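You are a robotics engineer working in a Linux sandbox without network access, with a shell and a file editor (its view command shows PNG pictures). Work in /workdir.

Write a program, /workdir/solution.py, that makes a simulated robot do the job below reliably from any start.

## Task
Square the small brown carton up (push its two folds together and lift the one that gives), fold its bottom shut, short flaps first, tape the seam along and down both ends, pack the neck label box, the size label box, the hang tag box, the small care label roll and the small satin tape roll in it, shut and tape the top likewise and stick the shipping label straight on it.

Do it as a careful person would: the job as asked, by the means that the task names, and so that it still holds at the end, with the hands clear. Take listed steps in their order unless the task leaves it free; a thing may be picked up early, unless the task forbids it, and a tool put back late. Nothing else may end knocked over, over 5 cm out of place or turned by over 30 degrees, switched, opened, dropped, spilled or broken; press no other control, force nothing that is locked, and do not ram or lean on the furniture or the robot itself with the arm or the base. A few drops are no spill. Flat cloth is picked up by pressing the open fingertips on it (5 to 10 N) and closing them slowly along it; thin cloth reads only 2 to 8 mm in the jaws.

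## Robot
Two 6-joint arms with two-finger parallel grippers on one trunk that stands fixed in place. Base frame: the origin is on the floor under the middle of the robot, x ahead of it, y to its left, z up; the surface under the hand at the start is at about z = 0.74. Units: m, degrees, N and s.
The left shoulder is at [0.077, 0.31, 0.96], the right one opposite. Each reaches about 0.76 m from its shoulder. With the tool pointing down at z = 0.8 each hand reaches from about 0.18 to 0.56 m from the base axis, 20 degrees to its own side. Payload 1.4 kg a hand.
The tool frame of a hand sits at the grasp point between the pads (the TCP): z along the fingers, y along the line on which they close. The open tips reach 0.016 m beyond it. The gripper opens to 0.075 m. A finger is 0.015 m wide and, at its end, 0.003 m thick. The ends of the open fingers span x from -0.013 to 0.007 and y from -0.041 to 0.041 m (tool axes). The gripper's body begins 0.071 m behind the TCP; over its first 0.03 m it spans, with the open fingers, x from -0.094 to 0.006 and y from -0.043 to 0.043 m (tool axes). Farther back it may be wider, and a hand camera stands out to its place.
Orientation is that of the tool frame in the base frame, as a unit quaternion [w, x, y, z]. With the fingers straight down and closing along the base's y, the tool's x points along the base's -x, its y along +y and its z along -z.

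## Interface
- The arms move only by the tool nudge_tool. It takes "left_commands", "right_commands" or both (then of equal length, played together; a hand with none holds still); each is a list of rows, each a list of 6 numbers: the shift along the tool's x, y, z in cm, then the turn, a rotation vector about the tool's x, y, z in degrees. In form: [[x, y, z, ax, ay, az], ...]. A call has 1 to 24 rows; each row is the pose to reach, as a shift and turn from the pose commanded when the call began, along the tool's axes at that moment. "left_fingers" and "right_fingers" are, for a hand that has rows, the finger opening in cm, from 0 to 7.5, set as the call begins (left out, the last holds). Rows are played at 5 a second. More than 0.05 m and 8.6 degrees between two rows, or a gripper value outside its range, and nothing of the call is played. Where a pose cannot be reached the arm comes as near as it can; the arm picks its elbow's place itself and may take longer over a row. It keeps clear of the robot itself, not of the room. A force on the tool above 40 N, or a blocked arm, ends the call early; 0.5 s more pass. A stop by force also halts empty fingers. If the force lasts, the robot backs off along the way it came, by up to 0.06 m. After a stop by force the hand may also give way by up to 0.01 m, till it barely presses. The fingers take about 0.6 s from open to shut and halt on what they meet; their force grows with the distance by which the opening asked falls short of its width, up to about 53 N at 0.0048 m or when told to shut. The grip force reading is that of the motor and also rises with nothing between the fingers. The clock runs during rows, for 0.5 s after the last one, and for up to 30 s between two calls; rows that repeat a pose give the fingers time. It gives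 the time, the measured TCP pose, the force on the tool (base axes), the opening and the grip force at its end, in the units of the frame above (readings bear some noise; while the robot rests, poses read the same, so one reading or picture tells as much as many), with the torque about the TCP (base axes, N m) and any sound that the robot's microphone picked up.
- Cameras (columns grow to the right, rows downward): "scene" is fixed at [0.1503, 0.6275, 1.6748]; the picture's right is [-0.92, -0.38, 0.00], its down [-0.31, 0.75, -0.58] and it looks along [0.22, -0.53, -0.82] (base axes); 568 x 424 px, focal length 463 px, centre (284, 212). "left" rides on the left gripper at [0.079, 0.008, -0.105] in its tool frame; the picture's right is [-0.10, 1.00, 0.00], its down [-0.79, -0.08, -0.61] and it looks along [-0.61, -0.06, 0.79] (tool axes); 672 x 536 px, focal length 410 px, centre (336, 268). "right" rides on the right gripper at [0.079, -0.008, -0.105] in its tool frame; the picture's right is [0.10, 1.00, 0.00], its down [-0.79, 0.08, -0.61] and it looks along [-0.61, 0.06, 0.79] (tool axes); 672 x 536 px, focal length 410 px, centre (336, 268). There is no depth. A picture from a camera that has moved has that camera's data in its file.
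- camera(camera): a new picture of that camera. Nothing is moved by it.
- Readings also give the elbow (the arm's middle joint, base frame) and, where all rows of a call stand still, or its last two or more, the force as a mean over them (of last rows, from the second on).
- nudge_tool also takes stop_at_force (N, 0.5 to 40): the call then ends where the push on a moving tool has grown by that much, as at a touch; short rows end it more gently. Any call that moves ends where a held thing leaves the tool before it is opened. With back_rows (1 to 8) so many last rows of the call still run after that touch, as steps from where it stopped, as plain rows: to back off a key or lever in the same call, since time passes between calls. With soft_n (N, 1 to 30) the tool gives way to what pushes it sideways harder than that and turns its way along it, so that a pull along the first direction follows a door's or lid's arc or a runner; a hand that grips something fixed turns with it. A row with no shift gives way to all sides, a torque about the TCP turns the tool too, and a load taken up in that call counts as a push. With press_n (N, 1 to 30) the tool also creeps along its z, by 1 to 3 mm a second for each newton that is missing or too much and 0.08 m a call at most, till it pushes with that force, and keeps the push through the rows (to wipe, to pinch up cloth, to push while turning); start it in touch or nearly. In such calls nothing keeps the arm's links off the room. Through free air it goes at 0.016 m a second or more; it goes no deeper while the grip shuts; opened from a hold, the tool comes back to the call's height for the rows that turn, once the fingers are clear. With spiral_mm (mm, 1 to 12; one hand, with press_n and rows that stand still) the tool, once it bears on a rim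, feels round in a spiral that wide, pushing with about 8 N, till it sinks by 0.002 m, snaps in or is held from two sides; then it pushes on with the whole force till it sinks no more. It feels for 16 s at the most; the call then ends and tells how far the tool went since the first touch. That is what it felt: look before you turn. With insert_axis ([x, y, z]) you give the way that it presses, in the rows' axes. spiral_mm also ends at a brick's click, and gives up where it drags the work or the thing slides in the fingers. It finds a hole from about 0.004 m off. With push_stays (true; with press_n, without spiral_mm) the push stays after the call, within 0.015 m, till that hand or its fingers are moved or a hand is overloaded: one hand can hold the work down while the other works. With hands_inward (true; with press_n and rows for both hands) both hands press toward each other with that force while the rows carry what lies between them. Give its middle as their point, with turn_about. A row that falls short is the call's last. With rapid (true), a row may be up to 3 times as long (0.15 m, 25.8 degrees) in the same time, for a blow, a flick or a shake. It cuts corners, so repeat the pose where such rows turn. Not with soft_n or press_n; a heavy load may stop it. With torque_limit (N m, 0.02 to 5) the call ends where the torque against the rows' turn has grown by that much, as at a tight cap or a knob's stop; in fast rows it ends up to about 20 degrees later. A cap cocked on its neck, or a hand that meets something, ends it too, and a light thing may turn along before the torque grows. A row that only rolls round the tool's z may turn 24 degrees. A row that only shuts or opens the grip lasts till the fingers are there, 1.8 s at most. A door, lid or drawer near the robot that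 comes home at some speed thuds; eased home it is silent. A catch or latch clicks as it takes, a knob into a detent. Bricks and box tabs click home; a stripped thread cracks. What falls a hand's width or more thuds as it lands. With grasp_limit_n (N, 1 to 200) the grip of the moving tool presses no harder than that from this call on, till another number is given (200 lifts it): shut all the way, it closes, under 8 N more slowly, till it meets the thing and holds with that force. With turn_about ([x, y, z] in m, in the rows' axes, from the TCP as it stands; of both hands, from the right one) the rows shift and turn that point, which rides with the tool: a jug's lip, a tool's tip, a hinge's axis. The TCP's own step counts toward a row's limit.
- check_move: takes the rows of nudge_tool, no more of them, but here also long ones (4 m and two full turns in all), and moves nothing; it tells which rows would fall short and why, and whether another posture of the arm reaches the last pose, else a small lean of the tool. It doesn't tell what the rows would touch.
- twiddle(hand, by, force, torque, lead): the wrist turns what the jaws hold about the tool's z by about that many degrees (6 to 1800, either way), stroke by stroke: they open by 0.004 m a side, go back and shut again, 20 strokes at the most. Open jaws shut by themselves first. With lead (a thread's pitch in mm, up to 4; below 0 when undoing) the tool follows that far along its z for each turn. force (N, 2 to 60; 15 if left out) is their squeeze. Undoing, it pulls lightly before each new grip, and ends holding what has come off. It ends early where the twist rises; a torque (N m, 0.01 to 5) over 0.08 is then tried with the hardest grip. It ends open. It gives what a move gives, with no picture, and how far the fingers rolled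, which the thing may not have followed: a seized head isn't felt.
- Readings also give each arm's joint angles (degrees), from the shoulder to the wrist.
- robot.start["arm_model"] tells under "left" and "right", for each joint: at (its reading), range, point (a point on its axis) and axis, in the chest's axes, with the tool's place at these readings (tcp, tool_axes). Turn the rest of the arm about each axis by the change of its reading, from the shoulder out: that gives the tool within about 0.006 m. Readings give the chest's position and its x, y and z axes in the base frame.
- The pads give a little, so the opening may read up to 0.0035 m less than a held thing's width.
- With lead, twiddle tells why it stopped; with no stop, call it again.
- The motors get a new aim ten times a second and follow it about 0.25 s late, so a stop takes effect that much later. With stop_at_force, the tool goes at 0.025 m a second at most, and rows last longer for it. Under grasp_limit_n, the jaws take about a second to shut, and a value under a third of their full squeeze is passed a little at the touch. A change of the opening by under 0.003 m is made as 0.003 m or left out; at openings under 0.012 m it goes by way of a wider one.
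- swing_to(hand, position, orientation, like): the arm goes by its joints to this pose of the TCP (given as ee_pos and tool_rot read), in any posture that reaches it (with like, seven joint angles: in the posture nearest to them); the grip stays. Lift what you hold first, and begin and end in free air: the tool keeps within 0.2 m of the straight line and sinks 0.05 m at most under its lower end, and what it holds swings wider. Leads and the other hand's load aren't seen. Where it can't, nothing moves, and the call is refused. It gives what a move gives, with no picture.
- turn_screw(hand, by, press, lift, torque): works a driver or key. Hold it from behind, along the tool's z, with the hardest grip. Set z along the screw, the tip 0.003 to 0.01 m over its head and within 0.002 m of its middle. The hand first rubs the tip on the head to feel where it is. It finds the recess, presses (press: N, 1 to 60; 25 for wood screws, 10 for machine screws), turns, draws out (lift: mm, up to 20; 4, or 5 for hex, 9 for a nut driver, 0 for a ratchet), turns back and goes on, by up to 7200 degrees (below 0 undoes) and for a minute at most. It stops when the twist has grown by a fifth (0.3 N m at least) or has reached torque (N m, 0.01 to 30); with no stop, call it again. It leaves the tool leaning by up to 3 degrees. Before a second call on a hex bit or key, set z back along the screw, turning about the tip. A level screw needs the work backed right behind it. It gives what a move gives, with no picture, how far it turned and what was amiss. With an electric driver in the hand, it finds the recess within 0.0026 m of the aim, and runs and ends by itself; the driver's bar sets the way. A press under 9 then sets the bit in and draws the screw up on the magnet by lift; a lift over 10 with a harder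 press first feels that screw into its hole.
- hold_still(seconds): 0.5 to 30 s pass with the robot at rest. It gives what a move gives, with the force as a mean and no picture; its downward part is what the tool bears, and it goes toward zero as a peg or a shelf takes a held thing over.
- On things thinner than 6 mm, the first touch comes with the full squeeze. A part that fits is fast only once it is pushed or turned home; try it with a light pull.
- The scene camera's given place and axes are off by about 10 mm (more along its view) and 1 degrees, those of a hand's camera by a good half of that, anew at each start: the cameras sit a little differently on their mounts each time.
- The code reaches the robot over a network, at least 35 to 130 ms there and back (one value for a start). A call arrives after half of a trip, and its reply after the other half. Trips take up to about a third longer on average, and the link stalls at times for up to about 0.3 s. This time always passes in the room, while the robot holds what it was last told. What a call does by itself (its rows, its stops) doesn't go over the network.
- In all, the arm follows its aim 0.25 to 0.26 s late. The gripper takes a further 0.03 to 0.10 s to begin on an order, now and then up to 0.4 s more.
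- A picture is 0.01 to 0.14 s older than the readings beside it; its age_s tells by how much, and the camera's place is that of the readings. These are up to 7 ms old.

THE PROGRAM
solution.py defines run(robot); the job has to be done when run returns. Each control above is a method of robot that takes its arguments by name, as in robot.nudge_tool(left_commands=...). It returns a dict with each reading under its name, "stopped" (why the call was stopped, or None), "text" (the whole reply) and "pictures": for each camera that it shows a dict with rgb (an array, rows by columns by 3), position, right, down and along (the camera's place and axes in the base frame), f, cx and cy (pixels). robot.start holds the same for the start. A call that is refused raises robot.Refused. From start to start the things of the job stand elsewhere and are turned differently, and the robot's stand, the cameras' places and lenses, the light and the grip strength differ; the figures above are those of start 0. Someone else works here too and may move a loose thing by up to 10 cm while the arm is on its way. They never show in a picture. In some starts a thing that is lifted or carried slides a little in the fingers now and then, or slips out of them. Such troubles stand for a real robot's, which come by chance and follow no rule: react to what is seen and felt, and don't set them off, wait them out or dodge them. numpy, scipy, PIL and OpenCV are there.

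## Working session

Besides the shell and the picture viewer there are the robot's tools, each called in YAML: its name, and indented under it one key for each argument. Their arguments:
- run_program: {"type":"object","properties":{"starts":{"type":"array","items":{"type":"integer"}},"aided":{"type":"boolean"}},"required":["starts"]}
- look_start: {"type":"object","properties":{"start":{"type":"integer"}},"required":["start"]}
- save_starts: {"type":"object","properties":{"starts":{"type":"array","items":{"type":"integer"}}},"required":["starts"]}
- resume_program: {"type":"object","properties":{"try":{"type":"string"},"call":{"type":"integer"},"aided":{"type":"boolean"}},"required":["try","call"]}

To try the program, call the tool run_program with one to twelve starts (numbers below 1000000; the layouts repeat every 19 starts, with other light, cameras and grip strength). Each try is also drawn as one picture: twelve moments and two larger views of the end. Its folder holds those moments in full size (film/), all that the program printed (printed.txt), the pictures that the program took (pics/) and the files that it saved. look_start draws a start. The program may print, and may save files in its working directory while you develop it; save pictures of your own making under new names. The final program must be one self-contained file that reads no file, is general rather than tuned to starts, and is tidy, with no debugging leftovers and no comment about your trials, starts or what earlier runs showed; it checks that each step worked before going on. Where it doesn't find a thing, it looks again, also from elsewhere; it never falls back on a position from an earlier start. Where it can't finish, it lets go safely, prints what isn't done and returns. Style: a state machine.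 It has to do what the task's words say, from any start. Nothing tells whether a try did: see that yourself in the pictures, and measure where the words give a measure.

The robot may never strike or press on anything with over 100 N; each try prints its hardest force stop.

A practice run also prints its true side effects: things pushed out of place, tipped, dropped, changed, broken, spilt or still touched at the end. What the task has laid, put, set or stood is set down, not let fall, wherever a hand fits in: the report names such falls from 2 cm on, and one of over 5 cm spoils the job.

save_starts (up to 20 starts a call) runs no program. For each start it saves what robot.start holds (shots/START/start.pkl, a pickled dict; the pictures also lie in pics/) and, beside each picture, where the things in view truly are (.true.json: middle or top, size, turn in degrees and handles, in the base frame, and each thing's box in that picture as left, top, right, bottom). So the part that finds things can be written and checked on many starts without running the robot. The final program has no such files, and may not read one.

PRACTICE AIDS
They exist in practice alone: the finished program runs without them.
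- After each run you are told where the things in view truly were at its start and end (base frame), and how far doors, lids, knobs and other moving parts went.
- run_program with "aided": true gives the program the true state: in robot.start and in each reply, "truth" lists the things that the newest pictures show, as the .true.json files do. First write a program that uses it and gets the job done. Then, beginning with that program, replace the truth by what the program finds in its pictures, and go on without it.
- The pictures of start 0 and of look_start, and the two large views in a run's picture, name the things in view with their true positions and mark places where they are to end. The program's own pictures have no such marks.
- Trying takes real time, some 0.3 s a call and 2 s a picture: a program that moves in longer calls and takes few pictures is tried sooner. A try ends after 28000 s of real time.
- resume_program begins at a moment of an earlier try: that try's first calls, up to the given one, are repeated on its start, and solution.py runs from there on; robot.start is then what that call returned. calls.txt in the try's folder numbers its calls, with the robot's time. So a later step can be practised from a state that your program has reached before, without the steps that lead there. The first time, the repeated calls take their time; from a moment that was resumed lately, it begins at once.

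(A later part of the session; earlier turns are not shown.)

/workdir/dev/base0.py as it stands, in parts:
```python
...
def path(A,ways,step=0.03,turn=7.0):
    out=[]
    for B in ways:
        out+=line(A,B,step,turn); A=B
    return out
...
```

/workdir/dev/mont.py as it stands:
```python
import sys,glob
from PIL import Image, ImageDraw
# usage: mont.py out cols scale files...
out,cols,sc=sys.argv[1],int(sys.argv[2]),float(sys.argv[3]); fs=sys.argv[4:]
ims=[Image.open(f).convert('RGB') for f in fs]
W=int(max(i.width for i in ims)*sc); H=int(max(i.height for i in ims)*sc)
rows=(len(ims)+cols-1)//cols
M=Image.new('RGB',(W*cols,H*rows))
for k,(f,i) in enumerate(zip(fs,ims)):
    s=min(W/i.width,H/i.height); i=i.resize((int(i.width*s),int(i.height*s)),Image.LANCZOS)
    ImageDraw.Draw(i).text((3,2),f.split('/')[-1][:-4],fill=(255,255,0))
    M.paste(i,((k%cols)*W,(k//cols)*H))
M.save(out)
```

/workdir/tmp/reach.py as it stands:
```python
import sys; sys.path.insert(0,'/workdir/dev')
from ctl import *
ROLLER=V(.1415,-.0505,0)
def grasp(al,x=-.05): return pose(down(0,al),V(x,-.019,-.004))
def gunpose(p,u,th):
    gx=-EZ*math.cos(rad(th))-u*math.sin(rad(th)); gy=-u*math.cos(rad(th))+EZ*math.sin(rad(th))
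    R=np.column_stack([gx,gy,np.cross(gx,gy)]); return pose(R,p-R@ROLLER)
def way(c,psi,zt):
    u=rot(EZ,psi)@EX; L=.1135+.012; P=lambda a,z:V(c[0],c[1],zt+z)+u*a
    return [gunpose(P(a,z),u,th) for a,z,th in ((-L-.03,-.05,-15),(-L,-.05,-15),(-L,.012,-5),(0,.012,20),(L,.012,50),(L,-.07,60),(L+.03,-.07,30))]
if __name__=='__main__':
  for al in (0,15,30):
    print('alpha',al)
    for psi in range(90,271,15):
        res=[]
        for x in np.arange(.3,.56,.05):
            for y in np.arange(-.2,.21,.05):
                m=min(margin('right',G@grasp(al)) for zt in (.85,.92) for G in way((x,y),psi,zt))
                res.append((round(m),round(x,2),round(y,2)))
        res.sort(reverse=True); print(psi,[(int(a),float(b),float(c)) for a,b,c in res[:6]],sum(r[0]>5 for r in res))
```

```bash
cd /workdir; cat dev/plan.py dev/steps.py dev/geo.py; cat solution.py
```

```text
from ctl import *
import time
def chain(side, Q):
    """Tool frames and link points for many joint vectors at once."""
    s = 1 if side == 'left' else -1
    q = rad(np.atleast_2d(Q)); zero = 0*q[:,0]
    r = np.stack([np.cos(q[:,0]), -s*np.sin(q[:,0]), zero], 1); n = np.stack([-r[:,1], r[:,0], zero], 1)
    d = lambda a: r*np.sin(a)[:,None] + EZ*np.cos(a)[:,None]
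    a = q[:,1:4].sum(1); S = V(0.06, s*0.3, 0.96) + L0*r; E = S + L1*d(q[:,1]); F = E + L2*d(q[:,1]+q[:,2]-rad(BEND))
    u, w = d(a), d(a+math.pi/2); W = F + L3*u
    b = (s*(q[:,4]-math.pi/2))[:,None]; z = u*np.cos(b) + n*np.sin(b)
    c = (-s*q[:,5])[:,None]; x = w*np.cos(c) + np.cross(z, w)*np.sin(c)
    return np.stack([x, np.cross(z, x), z], 2), W + LA*z + LB*x, S, E, F, W, w, n
def hand_balls(w):
    g = w*500; B = []
    for s in (1, -1):
        B += [(x, s*(g+y), z, r) for x,y,z,r in ((1.5,1.5,13,4.5),(0,2.5,5,6),(-1,3.5,-5,7),(-13,3.5,-5,7),(-3,6,-20,9),(-24,6,-20,9),(-6,10,-36,12),(-36,10,-36,12),(-8,14,-53,14),(-36,14,-53,14),(-62,14,-55,14),(-84,14,-58,13))]
    B += [(x, y, -77, 15) for x in (-83,-58,-32,-7) for y in (-32,-11,11,32)]
    B += [(-44, 0, z, 31) for z in (-112,-135,-158,-180)] + [(83,0,-122,21)] + [(x,0,-125,11) for x in (0,20,40,60)]
    return np.array(B, float)/1000
def balls(arm, Q, w, held=None):
    R, p, S, E, F, W, wv, n = chain(arm.h, np.atleast_2d(Q)+arm.off)
    H = hand_balls(w) if held is None else np.vstack([hand_balls(w), held])
    X = [np.einsum('nij,kj->nki', R, H[:,:3]) + p[:,None]]
    links = [(W-wv*t, .032) for t in (.045, .075)] + [(F-wv*.06+n*t, .036) for t in (-.015, .015)]
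    links += [(E+(F-wv*.06-E)*t, .036) for t in np.linspace(0,.85,6)] + [(S+(E-S)*t, .042) for t in (.45,.65,.85)]
    X = np.concatenate(X+[np.stack([c for c,_ in links], 1)], 1)
    return X@arm.B[:3,:3].T + arm.B[:3,3], np.r_[H[:,3], [r for _,r in links]]
ROOM={'table':(pose(np.eye(3),V(.6,0,.69)),V(.5,.9,.05)),'platform':(pose(np.eye(3),V(0,0,.87)),V(.15,.45,.02))}
def box_gaps(X, r, boxes):
    """Gap between each posture's balls and each box: (postures, boxes)."""
    out = []
    for T, half in boxes:
        d = np.abs((X-T[:3,3])@T[:3,:3]) - half
        out.append((np.sqrt((np.maximum(d,0)**2).sum(2)) + np.minimum(d.max(2),0) - r).min(1))
    return np.stack(out, 1)
def ball_gap(X, r, Y, ry):
    d2 = (X**2).sum(-1)[...,None] + (Y**2).sum(-1)[...,None,:] - 2*X@np.swapaxes(Y,-1,-2)
    return (np.sqrt(np.maximum(d2,0)) - r[:,None] - ry).min((-1,-2))
REACH = V(.45,.45,.35,.25,.22,.1)*math.pi/180
def dense(qs, step=.012):
    out = [qs[0]]
    for a,b in zip(qs, qs[1:]):
        n = math.ceil(np.linalg.norm((b-a)*REACH)/step + 1e-9); out += [a+(b-a)*(i+1)/n for i in range(n)]
    return np.array(out)
def plan(arm, q0, q1, w, boxes, other=None, held=None, keep=.025, rng=np.random.default_rng(1), patience=1500):
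    def gaps(Q):
        X, r = balls(arm, Q, w, held); g = box_gaps(X, r, boxes)
        return (g if other is None else np.c_[g, ball_gap(X, r, *other)]), X
    ends, XE = gaps(np.array([q0, q1]))
    def free(a, b):
        g, X = gaps(dense([a, b]))
        far = np.linalg.norm(X[:,None]-XE[None], axis=3).max(2)
        return np.all(g >= np.minimum(keep, (ends[None] - .003 + .2*far[:,:,None]).min(1)))
    if free(q0, q1): return [q0, q1]
    lo = np.maximum(LO+3, np.minimum(q0,q1)-V(35,45,45,50,45,60)); hi = np.minimum(HI-3, np.maximum(q0,q1)+V(35,45,45,50,45,60)); lo[2] = max(lo[2], BEND+14)
    trees = [([q0],[-1]), ([q1],[-1])]
    def grow(tree, q, limit):
        i = int(np.argmin(np.linalg.norm((np.array(tree[0])-q)*REACH, axis=1)))
        while True:
            d = q-tree[0][i]; L = np.linalg.norm(d*REACH); new = q if L < .06 else tree[0][i] + d*.06/L
            if not free(tree[0][i], new): return False
            tree[0].append(new); tree[1].append(i); i = len(tree[0])-1; limit -= 1
            if L < .06 or limit == 0: return True
    for k in range(patience):
        A, B = trees[k%2], trees[1-k%2]
        if grow(A, rng.uniform(lo, hi), 2) and grow(B, A[0][-1], -1): break
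    else: return None
    def back(tree):
        i, out = len(tree[0])-1, []
        while i >= 0: out.append(tree[0][i]); i = tree[1][i]
        return out
    way = back(trees[0])[::-1] + back(trees[1])[1:]
    for k in range(40):
        if len(way) < 3: break
        i, j = sorted(rng.uniform(0, len(way)-1, 2))
        if int(i) == int(j): continue
        a, b = (way[int(t)] + (way[int(t)+1]-way[int(t)])*(t%1) for t in (i, j))
        if free(a, b): way = way[:int(i)+1] + [a, b] + way[int(j)+1:]
    return way
def paced(side, way, speed=1.):
    """Joint rows along the way, evenly spaced at a step that a row allows."""
    Q = dense(way, .004); R, p = chain(side, Q)[:2]
    turn = deg(np.arccos(np.clip((np.einsum('nij,nij->n', R[1:], R[:-1])-1)/2, -1, 1)))
    t = np.r_[0, np.cumsum(np.maximum(np.maximum(np.linalg.norm(np.diff(p,axis=0),axis=1)/.042, turn/7.6), np.abs(np.diff(Q,axis=0)).max(1)/9)+1e-9)]/speed
    n = math.ceil(t[-1]+.6); ts = np.minimum(np.arange(1, n+1)/(n-.6), 1)*t[-1]
    return list(np.column_stack([np.interp(ts, t, Q[:,j]) for j in range(6)]))
def travel(b, boxes, left=None, right=None, lf=None, rf=None, speed=1., **kw):
    t0=time.process_time()
    boxes = list({**ROOM, **boxes}.values()); G = {h:b.arm[h].ik(T) for h,T in (('left',left),('right',right)) if T is not None}
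    for h in G:
        if G[h] is None or b.arm[h].margin(b.arm[h].fk(G[h]))<-1: raise RuntimeError(f'{h} unreachable {G[h]}')
    W = {h:max(b.w[h], f or 0) for h,f in (('left',lf),('right',rf))}; held = {h:getattr(b.arm[h],'held',None) for h in SIDES}
    for order in (list(G), list(G)[::-1]):
        now = {h:b.arm[h].aim for h in SIDES}; rows = {}
        for h in order:
            o = SIDES[h=='left']; Y, ry = balls(b.arm[o], now[o], W[o], held[o])
            way = plan(b.arm[h], now[h], G[h], W[h], boxes, (Y[0], ry), held[h])
            if way is None: break
            rows[h] = paced(h, way, speed); now[h] = G[h]
        else: break
    else: raise RuntimeError('no way')
    if len(order) == 2:
        h, o = order; pad = lambda Q, n: Q + [Q[-1]]*(n-len(Q))
        for delay in range(0, len(rows[h])+3, 2):
            A, B = rows[h], [b.arm[o].aim]*delay + rows[o]; n = max(len(A), len(B)); A, B = pad(A, n), pad(B, n)
            g = ball_gap(*balls(b.arm[h], A, W[h], held[h]), *balls(b.arm[o], B, W[o], held[o]))
            if g.min() >= min(.04, g[0]-.003, g[-1]-.003): break
        rows = {h:A, o:B}
    if time.process_time()-t0>1: print('plan took',round(time.process_time()-t0,1))
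    return b.joints(rows, lf, rf, **kw)
def solve(arm, R, p):
    """Joint angles and the room to the nearest joint limit for many tool poses at once."""
    s = 1 if arm.h == 'left' else -1; I = inv(arm.B)
    R = I[:3,:3]@R; p = p@I[:3,:3].T + I[:3,3]; x, z = R[...,0], R[...,2]
    W = p - LA*z - LB*x - V(0.06, s*0.3, 0.96)
    x, z = np.broadcast_to(x, W.shape), np.broadcast_to(z, W.shape)
    yaw = np.arctan2(W[...,1], W[...,0]); c, sn = np.cos(yaw), np.sin(yaw)
    b = np.arcsin(np.clip(z[...,1]*c - z[...,0]*sn, -1, 1)); a = np.arctan2(z[...,0]*c + z[...,1]*sn, z[...,2]) % (2*math.pi)
    fr = np.hypot(W[...,0], W[...,1]) - L0 - L3*np.sin(a); fz = W[...,2] - L3*np.cos(a)
    e = np.arccos(np.clip((fr*fr + fz*fz - L1*L1 - L2*L2)/(2*L1*L2), -1, 1))
    q2 = np.arctan2(fr, fz) - np.arctan2(L2*np.sin(e), L1 + L2*np.cos(e))
    w = np.stack([c*np.cos(a), sn*np.cos(a), -np.sin(a)], -1)
    q6 = -s*np.arctan2((x*np.cross(z, w)).sum(-1), (x*w).sum(-1))
    q = deg(np.stack([-s*yaw, q2, e + rad(BEND), a - q2 - e - rad(BEND), math.pi/2 + s*b, q6], -1)) - arm.off
    return q, np.minimum(np.minimum(q-LO, HI-q).min(-1), deg(e)-12)
def turns(axis, angles): return Rot.from_rotvec(np.outer(rad(np.atleast_1d(angles)), unit(axis))).as_matrix()
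def leans(z0, most, step=12, spin=20):
    """Tool orientations whose z lies within an angle of z0."""
    F = frame(z0, V(-1,.01,.02)); out = []
    for t in np.arange(0, most+.1, step):
        for u in np.arange(0, 360, 360/max(1, round(360*math.sin(rad(t))/step))):
            out.append(F@rot(V(math.cos(rad(u)), math.sin(rad(u)), 0), t)@turns(EZ, np.arange(0, 360, spin)))
    return np.concatenate(out)
def rate(arm, Rs, tips, boxes, w=0, least=6):
    """For tool orientations held along the tip points: joint angles, joint room, gap to the boxes."""
    p = np.array(tips)[None] - (Rs@V(.001,0,.017))[:,None]
    q, m = solve(arm, Rs[:,None], p); m = m.min(1); ok = m > least; q, m = q[ok], m[ok]; g = np.full(len(q), .05)
    for k in range(len(tips)):
        X, r = balls(arm, q[:,k], w); far = np.r_[[False]*2, [True]*10, [False]*2, [True]*(len(r)-14)]
        g = np.minimum(g, box_gaps(X[:,far], r[far], list(ROOM.values())+list(boxes[k].values())).min(1))
    return Rs[ok], q, m, g
def pair(b, Rs, tips, boxes, w=0, cost=None, top=60):
    C = {}
    for h in SIDES:
        R, q, m, g = rate(b.arm[h], Rs, tips[h], boxes, w); sc = np.minimum(m, 25)/25 + np.minimum(g, .012)/.006 - (cost(h, R) if cost else 0)
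        i = np.argsort(-sc)[:top]; C[h] = R[i], q[i], sc[i], m[i], g[i]
    G = np.full((len(C['left'][0]), len(C['right'][0])), .04)
    for k in range(len(boxes)):
        X, r = balls(b.arm['left'], C['left'][1][:,k], w); Y, ry = balls(b.arm['right'], C['right'][1][:,k], w)
        G = np.minimum(G, [ball_gap(x, r, Y, ry) for x in X])
    i, j = np.unravel_index(np.argmax(C['left'][2][:,None] + C['right'][2] + G/.015), G.shape)
    print('pair', [(C[h][0][k][:,2].round(2), C[h][0][k][:,0].round(2), round(C[h][3][k]), round(C[h][4][k]*1000)) for h,k in zip(SIDES,(i,j))], round(G[i,j]*1000))
    return {'left':C['left'][0][i], 'right':C['right'][0][j]}
from ctl import *
TZ=.74
def at(C): return lambda a,b,z:(C@V(a,b,z,1))[:3]
def flat(b):
    c=b.truth['c']; return pose(rot(EZ,c['yaw']),c['centre'][:2]+[TZ])
def grasp_rot(b,h,p,yaw,rounds=False,lift=.05):
    best=None
    for y in (range(-90,91,15) if rounds else (yaw,yaw+180)):
        for pitch in range(-20,46,5):
            for skew in (0,-10,10,-20,20,-30,30):
                R=rot(EZ,y)@rot(EX,skew)@down(0,pitch)
                m=min(b.arm[h].margin(pose(R,p+V(0,0,z))) for z in (0,lift))
                c=abs(pitch)+3*abs(skew)-2*min(m,15)+.05*abs((y+180)%360-180)
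                if m>4 and (best is None or c<best[0]): best=(c,R)
    return None if best is None else best[1]
def move_good(b,h,name,to,yaw):
    t=b.truth[name]; rnd='roll' in name; p=V(*t['centre']); p[2]=TZ+.024
    R=grasp_rot(b,h,p,t['yaw'],rnd); T=pose(R,p); k='lf' if h=='left' else 'rf'
    b.jgo(**{h:shift(T,V(0,0,.05)-R[:,2]*.02),k:.075}); b.go(**{h:[shift(T,-R[:,2]*.03),T]},step=.02)
    b.play(**{h:[T]*5,k:0.},grasp_limit_n=15); b.show(name,[h])
    D=pose(rot(EZ,yaw-t['yaw']) if not rnd else np.eye(3),V(0,0,0))@pose(R,V(0,0,0)); D[:3,3]=to[0],to[1],p[2]+.002
    b.go(**{h:shift(T,V(0,0,.05))}); b.jgo(**{h:shift(D,V(0,0,.05))}); b.go(**{h:D},step=.02)
    b.play(**{h:[D]*2,k:.075},grasp_limit_n=200); b.go(**{h:shift(D,V(0,0,.06))})
def drag(b,C,D,f=7):
    def hands(C,z):
        P=at(C); y=deg(math.atan2(C[1,0],C[0,0]))+90
        return tip(down(y,15,-10),P(-.02,0,z+.001)),tip(down(y,15,10),P(.17,0,z+.003))
    L,R=hands(C,.06); b.jgo(left=L,right=R,lf=0,rf=0)
    L,R=hands(C,.007); b.go(left=L,right=R,step=.02); b.play(left=[L]*3,right=[R]*3,lp=-EZ*f,rp=-EZ*f); b.show('press')
    W=[hands(X,.007) for X in line(C,D,.015,3)]
    b.play(left=[w[0] for w in W],right=[w[1] for w in W]); b.show('dragged')
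    L,R=hands(D,.06); b.play(left=[b.goal('left')]*2,right=[b.goal('right')]*2,lp=EZ*0,rp=EZ*0); b.go(left=L,right=R)
def square(b):
    C=flat(b); P=at(C); yaw=b.truth['c']['yaw']+90; A=C[:3,0]
    RL=down(yaw,0,-13); RR=down(yaw,0,-8)
    b.jgo(left=tip(RL,P(-.125,0,.04)),right=tip(RR,P(.28,0,.04)),lf=0,rf=0)
    b.go(left=tip(RL,P(-.125,0,.001)),right=tip(RR,P(.275,0,.001)),step=.012)
    b.go(left=tip(RL,P(-.116,0,.001)),right=tip(RR,P(.267,0,.001)),step=.004,lp=A*3,rp=-A*3)
    b.play(left=[b.goal('left')]*8,right=[b.goal('right')]*8,lp=A*25+V(0,0,-1),rp=-A*25); b.carton('sq',())
    def arc(t):
        lean=np.interp(t,[7,30,70,130],[-8,0,12,30]); low=np.interp(t,[2,7,30,70],[.008,.006,.010,.016])
        return tip(down(yaw,0,lean),P(.11+.15*math.cos(rad(t))+np.interp(t,[7,30,70,130],[.006,.005,.004,.012]),0,.0035+.15*math.sin(rad(t))-low))
    def fence(t): return tip(down(yaw,0,-np.interp(t,[20,60,100],[13,30,52])),P(-.115,0,.001))
    t0=2
    for th,f in ((8,25),(14,20),(25,8),(50,2),(100,1)):
        ts=np.arange(th,t0,-(1.5 if th<15 else 3.))[::-1]
        b.play(right=[arc(t) for t in ts],left=[fence(t) for t in ts],rp=-A*f,lp=A*f+V(0,0,-1)); b.show(f'th{th}'); t0=th
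        b.carton(cams=())
def fork(C,t,d=.04,out=0.,pitch=0):
    yaw=deg(math.atan2(C[1,0],C[0,0]))+90; h=rad(t/2); k=d/2/math.tan(h)-.0035/math.sin(h)-out
    return tip(down(yaw,0,90-t/2)@rot(EY,pitch),at(C)(.11+.15*math.cos(rad(t))-k*math.cos(h),0,.0035+.15*math.sin(rad(t))-k*math.sin(h)))
def clamp(h,p,inward,beta,tau=25,cam=1):
    """open fingertips about p on a wall; tool leans by tau from inward toward the direction pitched beta from straight down"""
    s=1 if h=='left' else -1
    fwd=unit(np.cross(EZ,inward)*s); dn=np.cross(fwd,inward)*-s
    dn=dn if dn[2]<0 else -dn
    u=dn*math.cos(rad(beta))+fwd*math.sin(rad(beta))
    R=frame(inward*math.cos(rad(tau))+u*math.sin(rad(tau)),u*cam)
    return pose(R,p-R@V(.006 if cam<0 else -.003,0,.017))
def best(b,h,options):
    """options: lists of poses; returns the list with the largest joint margin"""
    return max(options,key=lambda Ts:min(b.arm[h].margin(T) for T in Ts))
def stand_path(b,h,C,th,x1,y1,g,sp,t0=35):
    P=at(C); yaw=deg(math.atan2(C[1,0],C[0,0]))+90
    c,s=math.cos(rad(th)),math.sin(rad(th)); a=.15*c; hz=.0053+.15*s; DEEP=.03
    p0=P(a,-.127+DEEP,hz)
    R=lambda t,y=yaw:rot(EZ,y)@rot(EY,t)@rot(EZ,g)@frame(EX,EY*sp)
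    Ts=[tip(R(t0),p0+V(-.06,0,.04)),tip(R(t0),p0+V(-.035,-.01,0)),tip(R(t0),p0),tip(R(t0),p0+V(0,0,.045))]
    for t,z in ((42,.24),(60,.275),(80,.265),(93,.245),(93,.222)):
        u=np.interp(t,[35,80],[0,1]); Ts.append(tip(R(t,yaw*(1-u)),V(p0[0]+(x1-p0[0])*u,p0[1]+(y1-p0[1])*u,TZ+z)))
    Ts.append(shift(Ts[-1],-Ts[-1][:3,2]*.05+V(0,0,.005)))
    return Ts
def stand(b,h='right',x1=.425,y1=-.05):
    Ts=best(b,h,[stand_path(b,h,flat(b),b.truth['c left wall']['now'],x1,y1,g,sp) for g in (20,30,40,50) for sp in (1,-1)])
    print([round(b.arm[h].margin(T)) for T in Ts],Ts[-1][:3,:3].round(2)); k=h[0]+'f'
    b.jgo(**{h:Ts[0],k:.06}); b.go(**{h:Ts[1:3]}); b.carton('before',())
    b.play(**{h:line(Ts[2],Ts[3],n=4)+[Ts[3]]*2,k:0.}); b.show('pinched',[h]); b.carton('pinched',())
    b.go(**{h:Ts[4:-2]},step=.02,turn=5); b.carton('up',('left',)); b.show('up',[h])
    b.go(**{h:Ts[-2]},step=.01); b.carton('down',()); b.show('down',[h])
    b.play(**{h:[Ts[-2]]*3,k:.04}); b.go(**{h:Ts[-1]}); b.carton('free',('left','scene'))
from geo import carton_boxes, clear, arms_gap, draw
def upK(x,y,psi): return pose(rot(EZ,psi)@np.column_stack([-EY,-EZ,EX]),V(x,y,TZ+.127))
def standing(b):
    c=b.truth['c']; th=next(b.truth[k]['now'] for k in ('c left wall','c right wall') if k in b.seen); psi=c['yaw']+90
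    p=V(*c['centre'])+rot(EZ,psi)@V(.00175+.075*math.sin(rad(th)),-.075*math.cos(rad(th)),0)
    return p[0],p[1],psi,th
def pinch_pose(h,x,y,psi,th,pitch,depth=.028,along=0.):
    T,half=carton_boxes(upK(x,y,psi),th)[h[0]+'b']; yaw=psi+th-90
    return tip(down(yaw,pitch),T[:3,3]+EZ*(half[1]-depth)+rot(EZ,yaw)@V(along,0,0))
def pinches(s,pitch=35): return {h:pinch_pose(h,*s,pitch) for h in SIDES}
def shear(b,states,pitch=35):
    W=[]
    for s0,s1 in zip(states,states[1:]):
        s0,s1=np.array(s0),np.array(s1); d=np.abs(s1-s0); n=int(max(1,d[0]/.02,d[1]/.02,d[2]/5,abs((s1-s0)[2:].sum())/5))+1
        W+=[pinches(s0+(s1-s0)*(i+1)/n,pitch) for i in range(n)]
    b.play(left=[w['left'] for w in W],right=[w['right'] for w in W])
def grab(b,s):
    P=pinches(s); b.go(**P,step=.015); b.play(left=[P['left']]*4,right=[P['right']]*4,lf=0,rf=0)
def loose(b,w=.04): b.play(left=[b.goal('left')]*3,right=[b.goal('right')]*3,lf=w,rf=w)
from plan import travel, balls, box_gaps, ball_gap, ROOM
def things(b):
    out={}
    for k,t in b.truth.items():
        if 'size' in t and 'centre' in t and k!='c':
            out[k]=(pose(rot(EZ,t['yaw']),t['centre']),V(*t['size'])/2)
    out['feeder']=(pose(rot(EZ,2),V(.7,-.318,.777)),V(.07,.06,.038))
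    out['board']=(pose(np.eye(3),V(.76,0,.9)),V(.1,.25,.16))
    return out
def lump(s,top=.254): return {'carton':(pose(rot(EZ,s[2]),V(s[0],s[1],TZ+top/2)),V(.075*math.sin(rad(s[3]))+.004,.114+.075*abs(math.cos(rad(s[3]))),top/2))}
def short_tip(h,s,phi,lean=18,d=.055,c=-.04,off=.004):
    sg=1 if h=='left' else -1; f=rad(phi); Rz=rot(EZ,s[2])
    p=V(s[0],s[1],TZ+.127+.0465)+Rz@V(c,sg*(.11175-d*math.sin(f)+off*math.cos(f)),d*math.cos(f)+off*math.sin(f))
    return tip(down(s[2],0,-sg*lean),p)
def shorts(b,s,a0,a1,step=7,**k):
    A=np.linspace(a0,a1,2+int(abs(a1-a0)/step))[1:]
    b.play(**{h:[short_tip(h,s,a,**k) for a in A] for h in SIDES})
def flaps(b,tag=''):
    print(f'#{b.calls} {tag} t={b.t}',b.truth['c']['centre'],b.truth['c']['yaw'],b.truth['c']['tilt'],' '.join(f"{k.split()[1][0]+k.split()[2][0]}={b.truth[k]['now']:.1f}" for k in sorted(b.seen) if 'now' in b.truth[k]))
from plan import solve, turns, leans, rate, pair
def long_tip(s,side,phi,a=0.,d=.055,off=.004):
    f=rad(phi)
    return V(s[0],s[1],TZ+.127+.0505)+rot(EZ,s[2])@V(side*(.07675-d*math.sin(f)+off*math.cos(f)),-a,d*math.cos(f)+off*math.sin(f))
def longs(b,s,top=95,sf=85):
    side={'left':1,'right':-1}; aa={'left':-.002,'right':.002}
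    A=[-18,0,30,60,90]
    R=pair(b,leans(-EZ,60),{h:[long_tip(s,side[h],a,aa[h]) for a in A] for h in SIDES},[carton_boxes(upK(*s[:3]),s[3],{'lb':sf,'rb':sf,'fb':max(a,0)+5,'bb':max(a,0)+5}) for a in A],cost=lambda h,R:1+R[:,2,2])
    P=lambda a:{h:tip(R[h],long_tip(s,side[h],a,aa[h])) for h in SIDES}
    travel(b,{**things(b),**carton_boxes(upK(*s[:3]),s[3],{'lb':sf,'rb':sf})},**P(-18),lf=0,rf=0); flaps(b,'beside')
    def sweep(a0,a1,step=7):
        W=[P(a) for a in np.linspace(a0,a1,2+int(abs(a1-a0)/step))[1:]]; b.play(**{h:[w[h] for w in W] for h in SIDES})
    return sweep
STRADDLE=[(.045,.045,40,0),(.045,.015,40,0),(.045,-.013,40,6),(.015,-.013,38,24),(-.015,-.013,31,45),(-.036,-.013,19,72),(-.044,-.017,9,92)]
def straddle(s,c,z,p,lam=15,sp=1,a=.06,w=.075,z0=TZ+.127+.0505):
    Rz=rot(EZ,s[2]); R0=Rz@rot(EY,-p); R=R0@rot(EX,-lam)@frame(-EZ,-EY*sp)
    return tip(R,V(s[0],s[1],z0)+Rz@V(c,a,z)+R0@EX*(w/2+.0015))
def flap_tip(s,name,phi,along=0.,d=.06,off=.004,z0=TZ+.127):
    """point on the outside of a flap and its inward normal; name in l r f b"""
    o={'l':EY,'r':-EY,'f':-EX,'b':EX}[name]; f=rad(phi); Rz=rot(EZ,s[2]); short=name in 'lr'
    hinge=o*(.11175 if short else .07675)+EZ*(.0465 if short else .0505)+(EX if short else -EY)*along
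    u=-o*math.sin(f)+EZ*math.cos(f); n=-o*math.cos(f)-EZ*math.sin(f)
    return V(s[0],s[1],z0)+Rz@(hinge+u*d-n*off),Rz@n
def folder(b,s,names,angles,others,alongs=(0,0),d=.06,torque=.2,z0=TZ+.127,most=55):
    N=dict(zip(SIDES,names)); AL=dict(zip(SIDES,alongs)); K=upK(*s[:3]); K[2,3]=z0
    bx=lambda a:carton_boxes(K,90,{**others,**{n+'b':max(a,others.get(n+'b',0))+4 for n in names}})
    R=pair(b,leans(-EZ,most,11,15),{h:[flap_tip(s,N[h],a,AL[h],d,z0=z0)[0] for a in angles] for h in SIDES},[bx(a) for a in angles],cost=lambda h,R:2*(1+R[:,2,2]))
    P=lambda a:{h:tip(R[h],flap_tip(s,N[h],a,AL[h],d,z0=z0)[0]) for h in SIDES}
    travel(b,{**things(b),**bx(0)},**P(angles[0]),lf=0,rf=0); flaps(b,'beside')
    def sweep(a0,a1,step=6,torque=torque,rest=0):
        A=np.linspace(a0,a1,2+int(abs(a1-a0)/step))[1:]; W=[P(a) for a in A]
        F={h:[flap_tip(s,N[h],a)[1]*torque/d*np.clip((a-rest)/15,0,1) for a in A] for h in SIDES}
        b.play(**{h:[w[h] for w in W] for h in SIDES},lp=F['left'],rp=F['right'])
    return sweep
from ctl import *
import cv2
L,W,TH=.22,.15,.0035
FL=('front','right','back','left')
def carton_boxes(K,th=90,flaps={}):
    """K: tube centre, axes a,b,c. flaps: {'fb':deg inward}"""
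    e=V(math.cos(rad(th)),0,math.sin(rad(th))); c0=-EX*L/2-e*W/2; cs=[c0,c0+EX*L,c0+EX*L+e*W,c0+e*W]; out={}
    for i,n in enumerate('frbl'):
        p,q=cs[i],cs[(i+1)%4]; d=unit(q-p); o=np.cross(EY,d); ln=np.linalg.norm(q-p); h=.0505 if i%2==0 else .0465; m=(p+q)/2+o*TH/2
        out[n+'w']=(K@pose(np.column_stack([d,EY,np.cross(d,EY)]),m),V(ln/2,h,TH/2))
        for s,k in ((1,'t'),(-1,'b')):
            f=rad(flaps.get(n+k,0)); y=EY*s*math.cos(f)-o*math.sin(f)
            out[n+k]=(K@pose(np.column_stack([d,y,np.cross(d,y)]),m+EY*s*h+y*.03825),V(ln/2-.00275,.03825,TH/2))
    return out
def truth_carton(tr,K=None):
    fl={k.split()[1][0]+k.split()[2][0]:t['now'] for k,t in tr.items() if 'flap' in k}
    return fl
def edges(pts,pairs,n=6): return np.array([pts[i]+(pts[j]-pts[i])*t for i,j in pairs for t in np.linspace(0,1,n)])
def boxpts(lo,hi,n=6):
    c=np.array([[x,y,z] for x in (lo[0],hi[0]) for y in (lo[1],hi[1]) for z in (lo[2],hi[2])],float)
    return edges(c,[(i,j) for i in range(8) for j in range(i) if bin(i^j).count('1')==1],n)
def hand_pts(w):
    g=w*500; out={}
    f=[];t=[]
    for s in (1,-1):
        for z,x0,th in [(z,np.interp(z,[-65,-52,-45,17],[-96,-96,-60,-3]),np.interp(z,[-65,-50,-20,17],[28,28,12,3])) for z in (17,11,5,-2,-10,-18,-26,-35,-45,-52,-58,-65)]:
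            for x in np.linspace(x0,6,2+int((6-x0)/12)):
                for y in (g,g+th): (t if z>0 else f).append((x,s*y,z))
    out['tip']=np.array(t); out['finger']=np.array(f)
    out['body']=boxpts((-96,-45,-88),(6,45,-65),8)
    out['barrel']=np.array([(-44+29*math.cos(a),29*math.sin(a),z) for a in np.arange(0,6.28,.52) for z in range(-200,-85,16)])
    out['cam']=np.vstack([boxpts((69,-15,-137),(98,15,-108),4),[(x,0,-125) for x in range(-15,70,10)]])
    return {k:v/1000 for k,v in out.items()}
def arm_pts(a,q,w):
    T=a.fk(q); out={k:v@T[:3,:3].T+T[:3,3] for k,v in hand_pts(w).items()}
    _,ax,pts=fk_all(a.h,q+a.off); B=a.B
    def cyl(p,q_,r):
        F=frame(q_-p,V(.31,.57,.13)); X=np.array([p+(q_-p)*t+r*(F[:,0]*math.cos(u)+F[:,1]*math.sin(u)) for t in np.linspace(0,1,2+int(np.linalg.norm(q_-p)/.02)) for u in np.arange(0,6.28,.63)])
        return X@B[:3,:3].T+B[:3,3]
    wv=ax[4]*(-1 if a.h=='left' else 1)
    out['j5']=cyl(pts[4]-wv*.04,pts[4]-wv*.105,.03); out['j4']=cyl(pts[3]-wv*.06-ax[3]*.04,pts[3]-wv*.06+ax[3]*.04,.033)
    out['fore']=cyl(pts[2],pts[3],.035); out['upper']=cyl(pts[1],pts[2],.04)
    return out
def sdist(X,box):
    T,h=box; d=np.abs((X-T[:3,3])@T[:3,:3])-h
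    return np.linalg.norm(np.maximum(d,0),axis=1)+np.minimum(d.max(1),0)
ROOM={'table':(pose(np.eye(3),V(.6,0,.69)),V(.5,.8,.05)),'platform':(pose(np.eye(3),V(0,0,.87)),V(.15,.45,.02))}
def clear(a,q,w,boxes,lim=.012,skip=('tip',)):
    out=[]
    for k,X in arm_pts(a,q,w).items():
        if k in skip: continue
        for n,bx in {**ROOM,**boxes}.items():
            if k=='upper' and n=='platform': continue
            d=sdist(X,bx).min()
            if d<lim: out.append((round(d*1000),k,n))
    return sorted(out)
def arms_gap(A,qa,wa,B,qb,wb):
    from scipy.spatial import cKDTree
    X=np.vstack(list(arm_pts(A,qa,wa).values())); Y=np.vstack(list(arm_pts(B,qb,wb).values()))
    return cKDTree(X).query(Y)[0].min()
def draw(arms,boxes,c=(.42,0,.9),s=700,size=420):
    out=[]
    for r,u in ((-EY,EX),(-EY,EZ),(EX,EZ)):
        im=np.full((size,size,3),255,'u1'); px=lambda X:np.c_[size/2+(X-c)@r*s,size/2-(X-c)@u*s].astype(int)
        for n,(T,h) in {**ROOM,**boxes}.items():
            P=px(boxpts(-h,h,2)@T[:3,:3].T+T[:3,3])
            for i in range(0,len(P),2): cv2.line(im,tuple(P[i]),tuple(P[i+1]),(40,100,160) if n not in ROOM else (180,180,180),1)
        for (a,q,w) in arms:
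            for k,X in arm_pts(a,q,w).items():
                for p in px(X): cv2.circle(im,tuple(p),1,(200,60,0) if a.h=='left' else (0,0,200),-1)
        out.append(im)
    return np.hstack(out)
import sys; sys.path.insert(0,'/workdir/dev')
from steps import *
def run(robot):
    b=resume(robot,'021_start7',62); b.pic('scene')
    s=standing(b); end=(.42,0,38,91)
    shear(b,[s,(.40,.02,0,90),(.40,.02,-25,137)]); b.wait(6); flaps(b,'over')
    shear(b,[(.40,.02,-25,137),(.41,.01,10,100),end]); flaps(b,'back'); loose(b); flaps(b,'loose')
    b.go(**{h:shift(b.goal(h),V(0,0,.045)) for h in SIDES}); flaps(b,'clear'); b.pic('scene')
    s=standing(b); sweep=folder(b,s,'lr',[-18,0,45,90,135],{},d=.058,torque=.2)
    for a0,a1 in ((-18,45),(45,90),(90,135)): sweep(a0,a1); flaps(b,a1); b.show('')
    b.wait(8); flaps(b,'held'); sweep(135,40,15,0); flaps(b,'free')
    s=standing(b); sweep=folder(b,s,'bf',[-20,0,30,60,90],{'lb':82,'rb':82},d=.06,torque=.33)
    for a0,a1 in ((-20,15),(15,30),(30,45),(45,65),(65,92)): sweep(a0,a1); flaps(b,a1); b.show('')
```

```bash
cd /workdir; ls tmp | head -80; ls start0/pics; python3 - <<'E'
import json
d=json.load(open('shots/7/pics/000_scene.true.json')) if __import__('os').path.exists('shots/7/pics/000_scene.true.json') else None
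print(d if d else __import__('os').listdir('shots/7'))
E
```

```text
a.png
calfit.pkl
calfit2.pkl
dry
hand.py
lay.py
m.png
m0.png
m1.png
pin.py
reach.py
reach2.py
s0.png
sq.py
tri.py
tri2.py
000_left.json
000_left.png
000_right.json
000_right.png
000_scene.json
000_scene.png
{'time_s': 0.0, 'things': [{'name': 'small brown carton', 'centre': [0.335, -0.004, 0.742], 'size': [0.22, 0.101, 0.004], 'yaw': -87.0, 'tilt': 0, 'foot_top_z': [0.74, 0.743], 'box': [281, 239, 334, 250]}, {'name': 'neck label box', 'centre': [0.322, 0.181, 0.757], 'size': [0.09, 0.05, 0.034], 'yaw': -19.0, 'tilt': 0, 'foot_top_z': [0.74, 0.774], 'box': [272, 242, 329, 291]}, {'name': 'small brown carton inside', 'top': [0.29, -0.006, 0.818], 'size': [0.208, 0.138], 'yaw': -87.0}, {'name': 'size label box', 'centre': [0.365, 0.431, 0.755], 'size': [0.075, 0.045, 0.03], 'yaw': -167.0, 'tilt': 0, 'foot_top_z': [0.74, 0.77], 'box': [197, 355, 253, 396]}, {'name': 'hang tag box', 'centre': [0.584, 0.002, 0.758], 'size': [0.095, 0.052, 0.036], 'yaw': -90.0, 'tilt': 0, 'foot_top_z': [0.74, 0.776], 'box': [184, 165, 225, 206]}, {'name': 'small care label roll', 'centre': [0.416, 0.265, 0.756], 'size': [0.055, 0.056, 0.032], 'yaw': -94.0, 'tilt': 0, 'foot_top_z': [0.74, 0.772], 'box': [218, 270, 251, 306]}, {'name': 'small satin tape roll', 'centre': [0.654, 0.303, 0.756], 'size': [0.055, 0.056, 0.032], 'yaw': -13.0, 'tilt': 0, 'foot_top_z': [0.74, 0.772], 'box': [81, 257, 119, 291]}, {'name': 'shipping label', 'centre': [0.667, -0.318, 0.815], 'size': [0.064, 0.1, 0.0], 'yaw': -88.0, 'tilt': 0, 'foot_top_z': [0.814, 0.816], 'box': [201, 85, 234, 100]}, {'name': 'small brown carton front bottom flap', 'centre': [0.246, -0.008, 0.742], 'handles': [[0.214, 0.026, 0.742]], 'moves': 'turns', 'axis': [-0.05, 1.0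, 0.0], 'pivot': [0.284, -0.006, 0.742], 'now': 0.0, 'shut_open': [90.0, 0.0], 'box': [334, 199, 382, 256]}, {'name': 'small brown carton left bottom flap', 'centre': [0.248, 0.027, 0.748], 'handles': [[0.22, 0.001, 0.749]], 'moves': 'turns', 'axis': [0.05, -1.0, 0.03], 'pivot': [0.286, 0.029, 0.748], 'now': 0.0, 'shut_open': [90.0, 0.0], 'box': [332, 200, 380, 254]}, {'name': 'small brown carton left wall', 'centre': [0.333, 0.032, 0.748], 'moves': 'turns', 'axis': [-1.0, -0.05, 0.0], 'pivot': [0.337, -0.043, 0.749], 'now': 2.0, 'shut_open': [90.0, 0.0], 'box': [283, 193, 344, 248]}, {'name': 'small brown carton back bottom flap', 'centre': [0.254, -0.158, 0.751], 'handles': [[0.226, -0.195, 0.751]], 'moves': 'turns', 'axis': [0.05, -1.0, 0.0], 'pivot': [0.292, -0.156, 0.751], 'now': 0.0, 'shut_open': [90.0, 0.0], 'box': [346, 147, 391, 205]}, {'name': 'small brown carton back wall', 'centre': [0.343, -0.153, 0.751], 'moves': 'turns', 'axis': [-1.0, -0.05, 0.0], 'pivot': [0.349, -0.263, 0.749], 'now': 178.0, 'shut_open': [90.0, 0.0], 'box': [298, 140, 360, 200]}, {'name': 'small brown carton left top flap', 'centre': [0.418, 0.036, 0.748], 'handles': [[0.447, 0.038, 0.748]], 'moves': 'turns', 'axis': [-0.05, 1.0, -0.03], 'pivot': [0.379, 0.034, 0.748], 'now': 0.0, 'shut_open': [90.0, 0.0], 'box': [246, 190, 300, 239]}, {'name': 'small brown carton front top flap', 'centre': [0.423, 0.001, 0.742], 'handles': [[0.453, 0.003, 0.742]], 'moves': 'turns', 'axis': [0.05, -1.0, 0.0], 'pivot': [0.385, -0.001, 0.742], 'now': 0.0, 'shut_open': [90.0, 0.0], 'box': [245, 190, 298, 240]}, {'name': 'small brown carton back top flap', 'centre': [0.431, -0.148, 0.751], 'handles': [[0.461, -0.147, 0.751]], 'moves': 'turns', 'axis': [-0.05, 1.0, 0.0], 'pivot': [0.393, -0.151, 0.751], 'now':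 0.0, 'shut_open': [90.0, 0.0], 'box': [278, 139, 318, 192]}]}
```

View /workdir/start0/pics/000_scene.png

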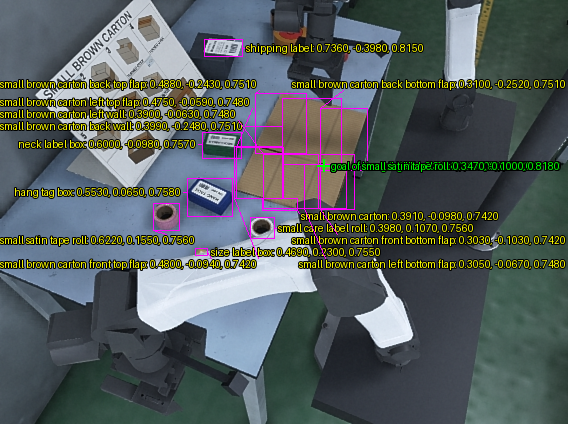

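```bash
cd /workdir; for r in runs/00[2-9]* runs/010*; do echo $r $(ls $r/pics 2>/dev/null | tr '\n' ' '); done; cat tmp/reach2.py | head -60; python3 - <<'E'
import json,glob
for k in range(19):
    for f in sorted(glob.glob(f'/workdir/shots/{k}/pics/*.true.json')):
        for t in json.load(open(f))['things']:
            if 'gun' in t['name'] or 'dispens' in t['name']: print(k,f.split('/')[-1][4:9],t)
E
```

```text
runs/002_start0 000_left.json 000_left.png 000_right.json 000_right.png 000_scene.json 000_scene.png 004_scene.json 004_scene.png
runs/003_start0 000_left.json 000_left.png 000_right.json 000_right.png 000_scene.json 000_scene.png 002_right.json 002_right.png 004_right.json 004_right.png 008_right.json 008_right.png 010_right.json 010_right.png 011_scene.json 011_scene.png
runs/004_start11 000_left.json 000_left.png 000_right.json 000_right.png 000_scene.json 000_scene.png 003_right.json 003_right.png
runs/005_start7 000_left.json 000_left.png 000_right.json 000_right.png 000_scene.json 000_scene.png 005_right.json 005_right.png 007_right.json 007_right.png 011_right.json 011_right.png 013_right.json 013_right.png 017_right.json 017_right.png 019_right.json 019_right.png 023_right.json 023_right.png 025_right.json 025_right.png 029_right.json 029_right.png 032_right.json 032_right.png 036_right.json 036_right.png 038_right.json 038_right.png 042_right.json 042_right.png 044_right.json 044_right.png 048_right.json 048_right.png 050_right.json 050_right.png 056_left.json 056_left.png 058_left.json 058_left.png 062_left.json 062_left.png 064_left.json 064_left.png 068_left.json 068_left.png 070_left.json 070_left.png 074_left.json 074_left.png 076_left.json 076_left.png 080_left.json 080_left.png 082_left.json 082_left.png 086_left.json 086_left.png 088_left.json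 088_left.png 092_left.json 092_left.png 095_left.json 095_left.png 098_left.json 098_left.png 101_left.json 101_left.png
runs/005_start9 000_left.json 000_left.png 000_right.json 000_right.png 000_scene.json 000_scene.png 005_right.json 005_right.png 007_right.json 007_right.png 011_right.json 011_right.png 013_right.json 013_right.png 017_right.json 017_right.png 019_right.json 019_right.png 023_right.json 023_right.png 025_right.json 025_right.png 029_right.json 029_right.png 032_right.json 032_right.png 035_right.json 035_right.png 038_right.json 038_right.png 041_right.json 041_right.png 044_right.json 044_right.png 047_right.json 047_right.png 050_right.json 050_right.png 055_left.json 055_left.png 058_left.json 058_left.png 061_left.json 061_left.png 064_left.json 064_left.png 067_left.json 067_left.png 070_left.json 070_left.png 073_left.json 073_left.png 076_left.json 076_left.png 079_left.json 079_left.png 082_left.json 082_left.png 085_left.json 085_left.png 088_left.json 088_left.png 091_left.json 091_left.png 094_left.json 094_left.png 097_left.json 097_left.png 099_left.json 099_left.png
runs/006_start7 000_left.json 000_left.png 000_right.json 000_right.png 000_scene.json 000_scene.png 006_left.json 006_left.png 007_right.json 007_right.png 014_scene.json 014_scene.png 016_scene.json 016_scene.png 018_scene.json 018_scene.png 020_scene.json 020_scene.png 022_scene.json 022_scene.png 024_scene.json 024_scene.png
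runs/007_start7 000_left.json 000_left.png 000_right.json 000_right.png 000_scene.json 000_scene.png 008_scene.json 008_scene.png 010_scene.json 010_scene.png 012_scene.json 012_scene.png 014_scene.json 014_scene.png 016_scene.json 016_scene.png 019_scene.json 019_scene.png 021_scene.json 021_scene.png 023_scene.json 023_scene.png
runs/008_start7 000_left.json 000_left.png 000_right.json 000_right.png 000_scene.json 000_scene.png 007_scene.json 007_scene.png 014_left.json 014_left.png 015_right.json 015_right.png 020_left.json 020_left.png 021_right.json 021_right.png 022_scene.json 022_scene.png
runs/009_start7 000_left.json 000_left.png 000_right.json 000_right.png 000_scene.json 000_scene.png 030_scene.json 030_scene.png
runs/010_start7 031_scene.json 031_scene.png 037_scene.json 037_scene.png 042_scene.json 042_scene.png
import sys; sys.path.insert(0,'/workdir/tmp')
from reach import *
def grasp(al,flip,x=-.05): return pose(down(0,al)@rot(EZ,180*flip),V(x,-.019,-.004))
for flip in (0,1):
  for al in (-45,-30,-15,0,15,30,45,60,75,90):
    if flip==0 and al in (0,15,30): continue
    res=[]
    g=grasp(al,flip)
    for psi in range(0,360,20):
        for x in np.arange(.3,.61,.075):
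            for y in np.arange(-.3,.21,.1):
                m=99
                for zt in (.92,.85):
                    for G in way((x,y),psi,zt):
                        m=min(m,margin('right',G@g))
                        if m<-30: break
                    if m<-30: m=-99; break
                res.append((round(m),psi,round(x,2),round(y,2)))
    res.sort(reverse=True); print(flip,al,[(int(a),p,float(b),float(c)) for a,p,b,c in res[:6]],sum(r[0]>5 for r in res))
11 left. {'name': 'red tape gun', 'centre': [0.382, -0.491, 0.769], 'size': [0.307, 0.125, 0.058], 'yaw': -11.0, 'tilt': 0, 'foot_top_z': [0.74, 0.798], 'handles': [[0.287, -0.49, 0.769]]}
11 right {'name': 'red tape gun', 'centre': [0.382, -0.491, 0.769], 'size': [0.307, 0.125, 0.058], 'yaw': -11.0, 'tilt': 0, 'foot_top_z': [0.74, 0.798], 'handles': [[0.287, -0.49, 0.769]], 'box': [209, 22, 347, 332]}
11 scene {'name': 'red tape gun', 'centre': [0.382, -0.491, 0.769], 'size': [0.307, 0.125, 0.058], 'yaw': -11.0, 'tilt': 0, 'foot_top_z': [0.74, 0.798], 'handles': [[0.287, -0.49, 0.769]], 'box': [242, 296, 442, 353]}
```

```bash
cd /workdir; python3 dev/mont.py tmp/m.png 2 1 runs/003_start0/pics/00[248]_right.png runs/004_start11/pics/003_right.png
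```

```text
(no output)
```

View /workdir/tmp/m.png

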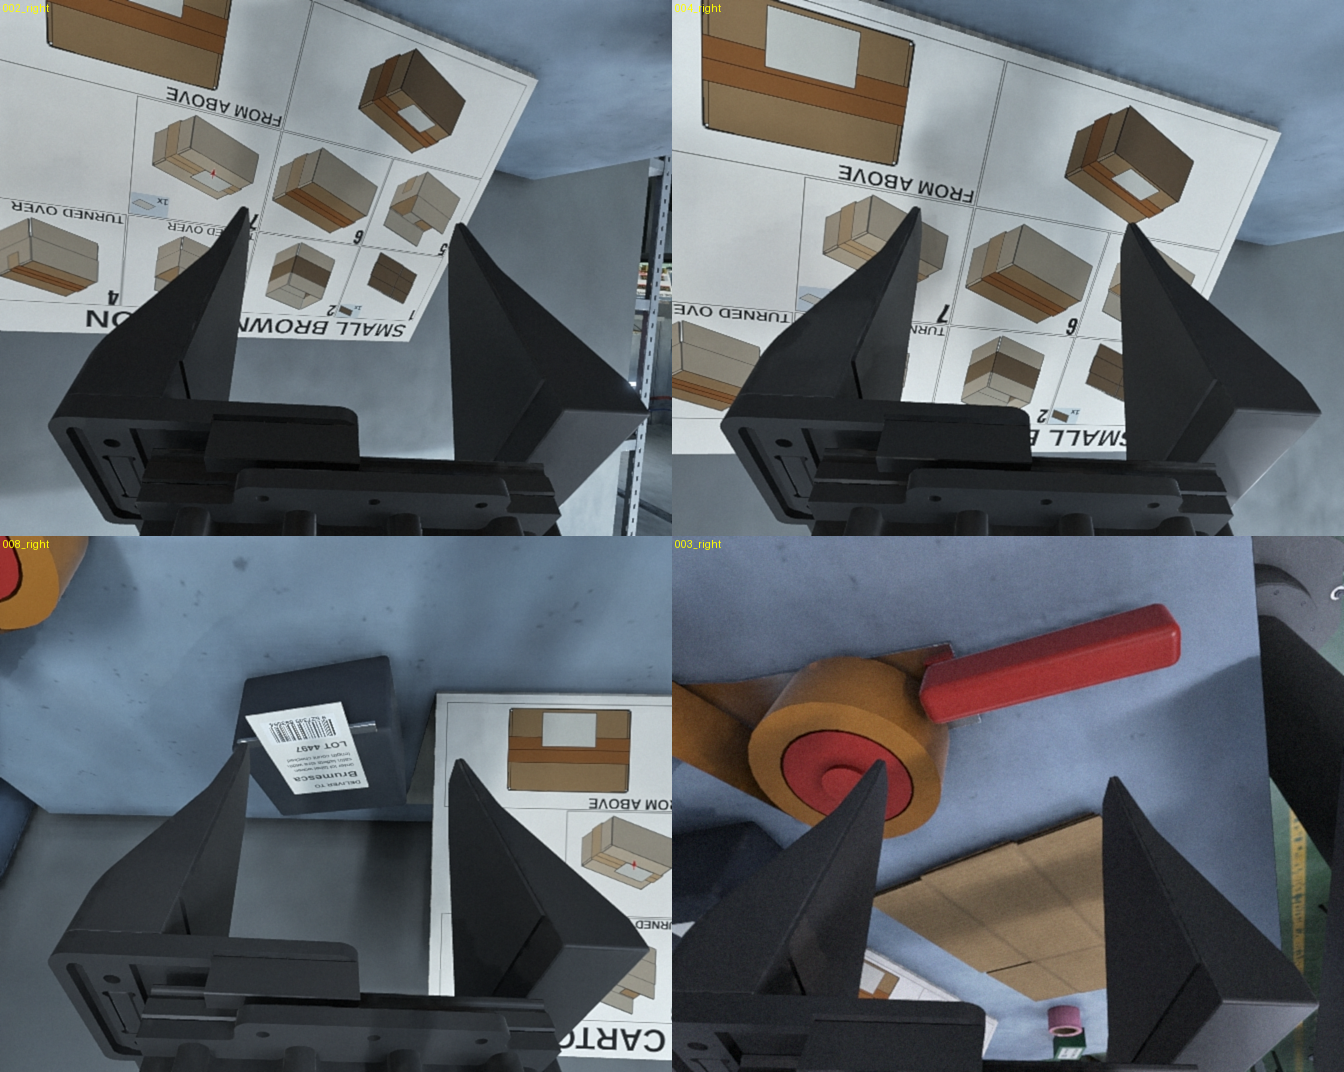

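```bash
cd /workdir; python3 dev/mont.py tmp/m.png 2 1 runs/003_start0/pics/010_right.png runs/006_start7/pics/007_right.png runs/005_start7/pics/000_right.png shots/11/pics/000_right.png; cat tmp/reach.py
```

```text
import sys; sys.path.insert(0,'/workdir/dev')
from ctl import *
ROLLER=V(.1415,-.0505,0)
def grasp(al,x=-.05): return pose(down(0,al),V(x,-.019,-.004))
def gunpose(p,u,th):
    gx=-EZ*math.cos(rad(th))-u*math.sin(rad(th)); gy=-u*math.cos(rad(th))+EZ*math.sin(rad(th))
    R=np.column_stack([gx,gy,np.cross(gx,gy)]); return pose(R,p-R@ROLLER)
def way(c,psi,zt):
    u=rot(EZ,psi)@EX; L=.1135+.012; P=lambda a,z:V(c[0],c[1],zt+z)+u*a
    return [gunpose(P(a,z),u,th) for a,z,th in ((-L-.03,-.05,-15),(-L,-.05,-15),(-L,.012,-5),(0,.012,20),(L,.012,50),(L,-.07,60),(L+.03,-.07,30))]
if __name__=='__main__':
  for al in (0,15,30):
    print('alpha',al)
    for psi in range(90,271,15):
        res=[]
        for x in np.arange(.3,.56,.05):
            for y in np.arange(-.2,.21,.05):
                m=min(margin('right',G@grasp(al)) for zt in (.85,.92) for G in way((x,y),psi,zt))
                res.append((round(m),round(x,2),round(y,2)))
        res.sort(reverse=True); print(psi,[(int(a),float(b),float(c)) for a,b,c in res[:6]],sum(r[0]>5 for r in res))
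```

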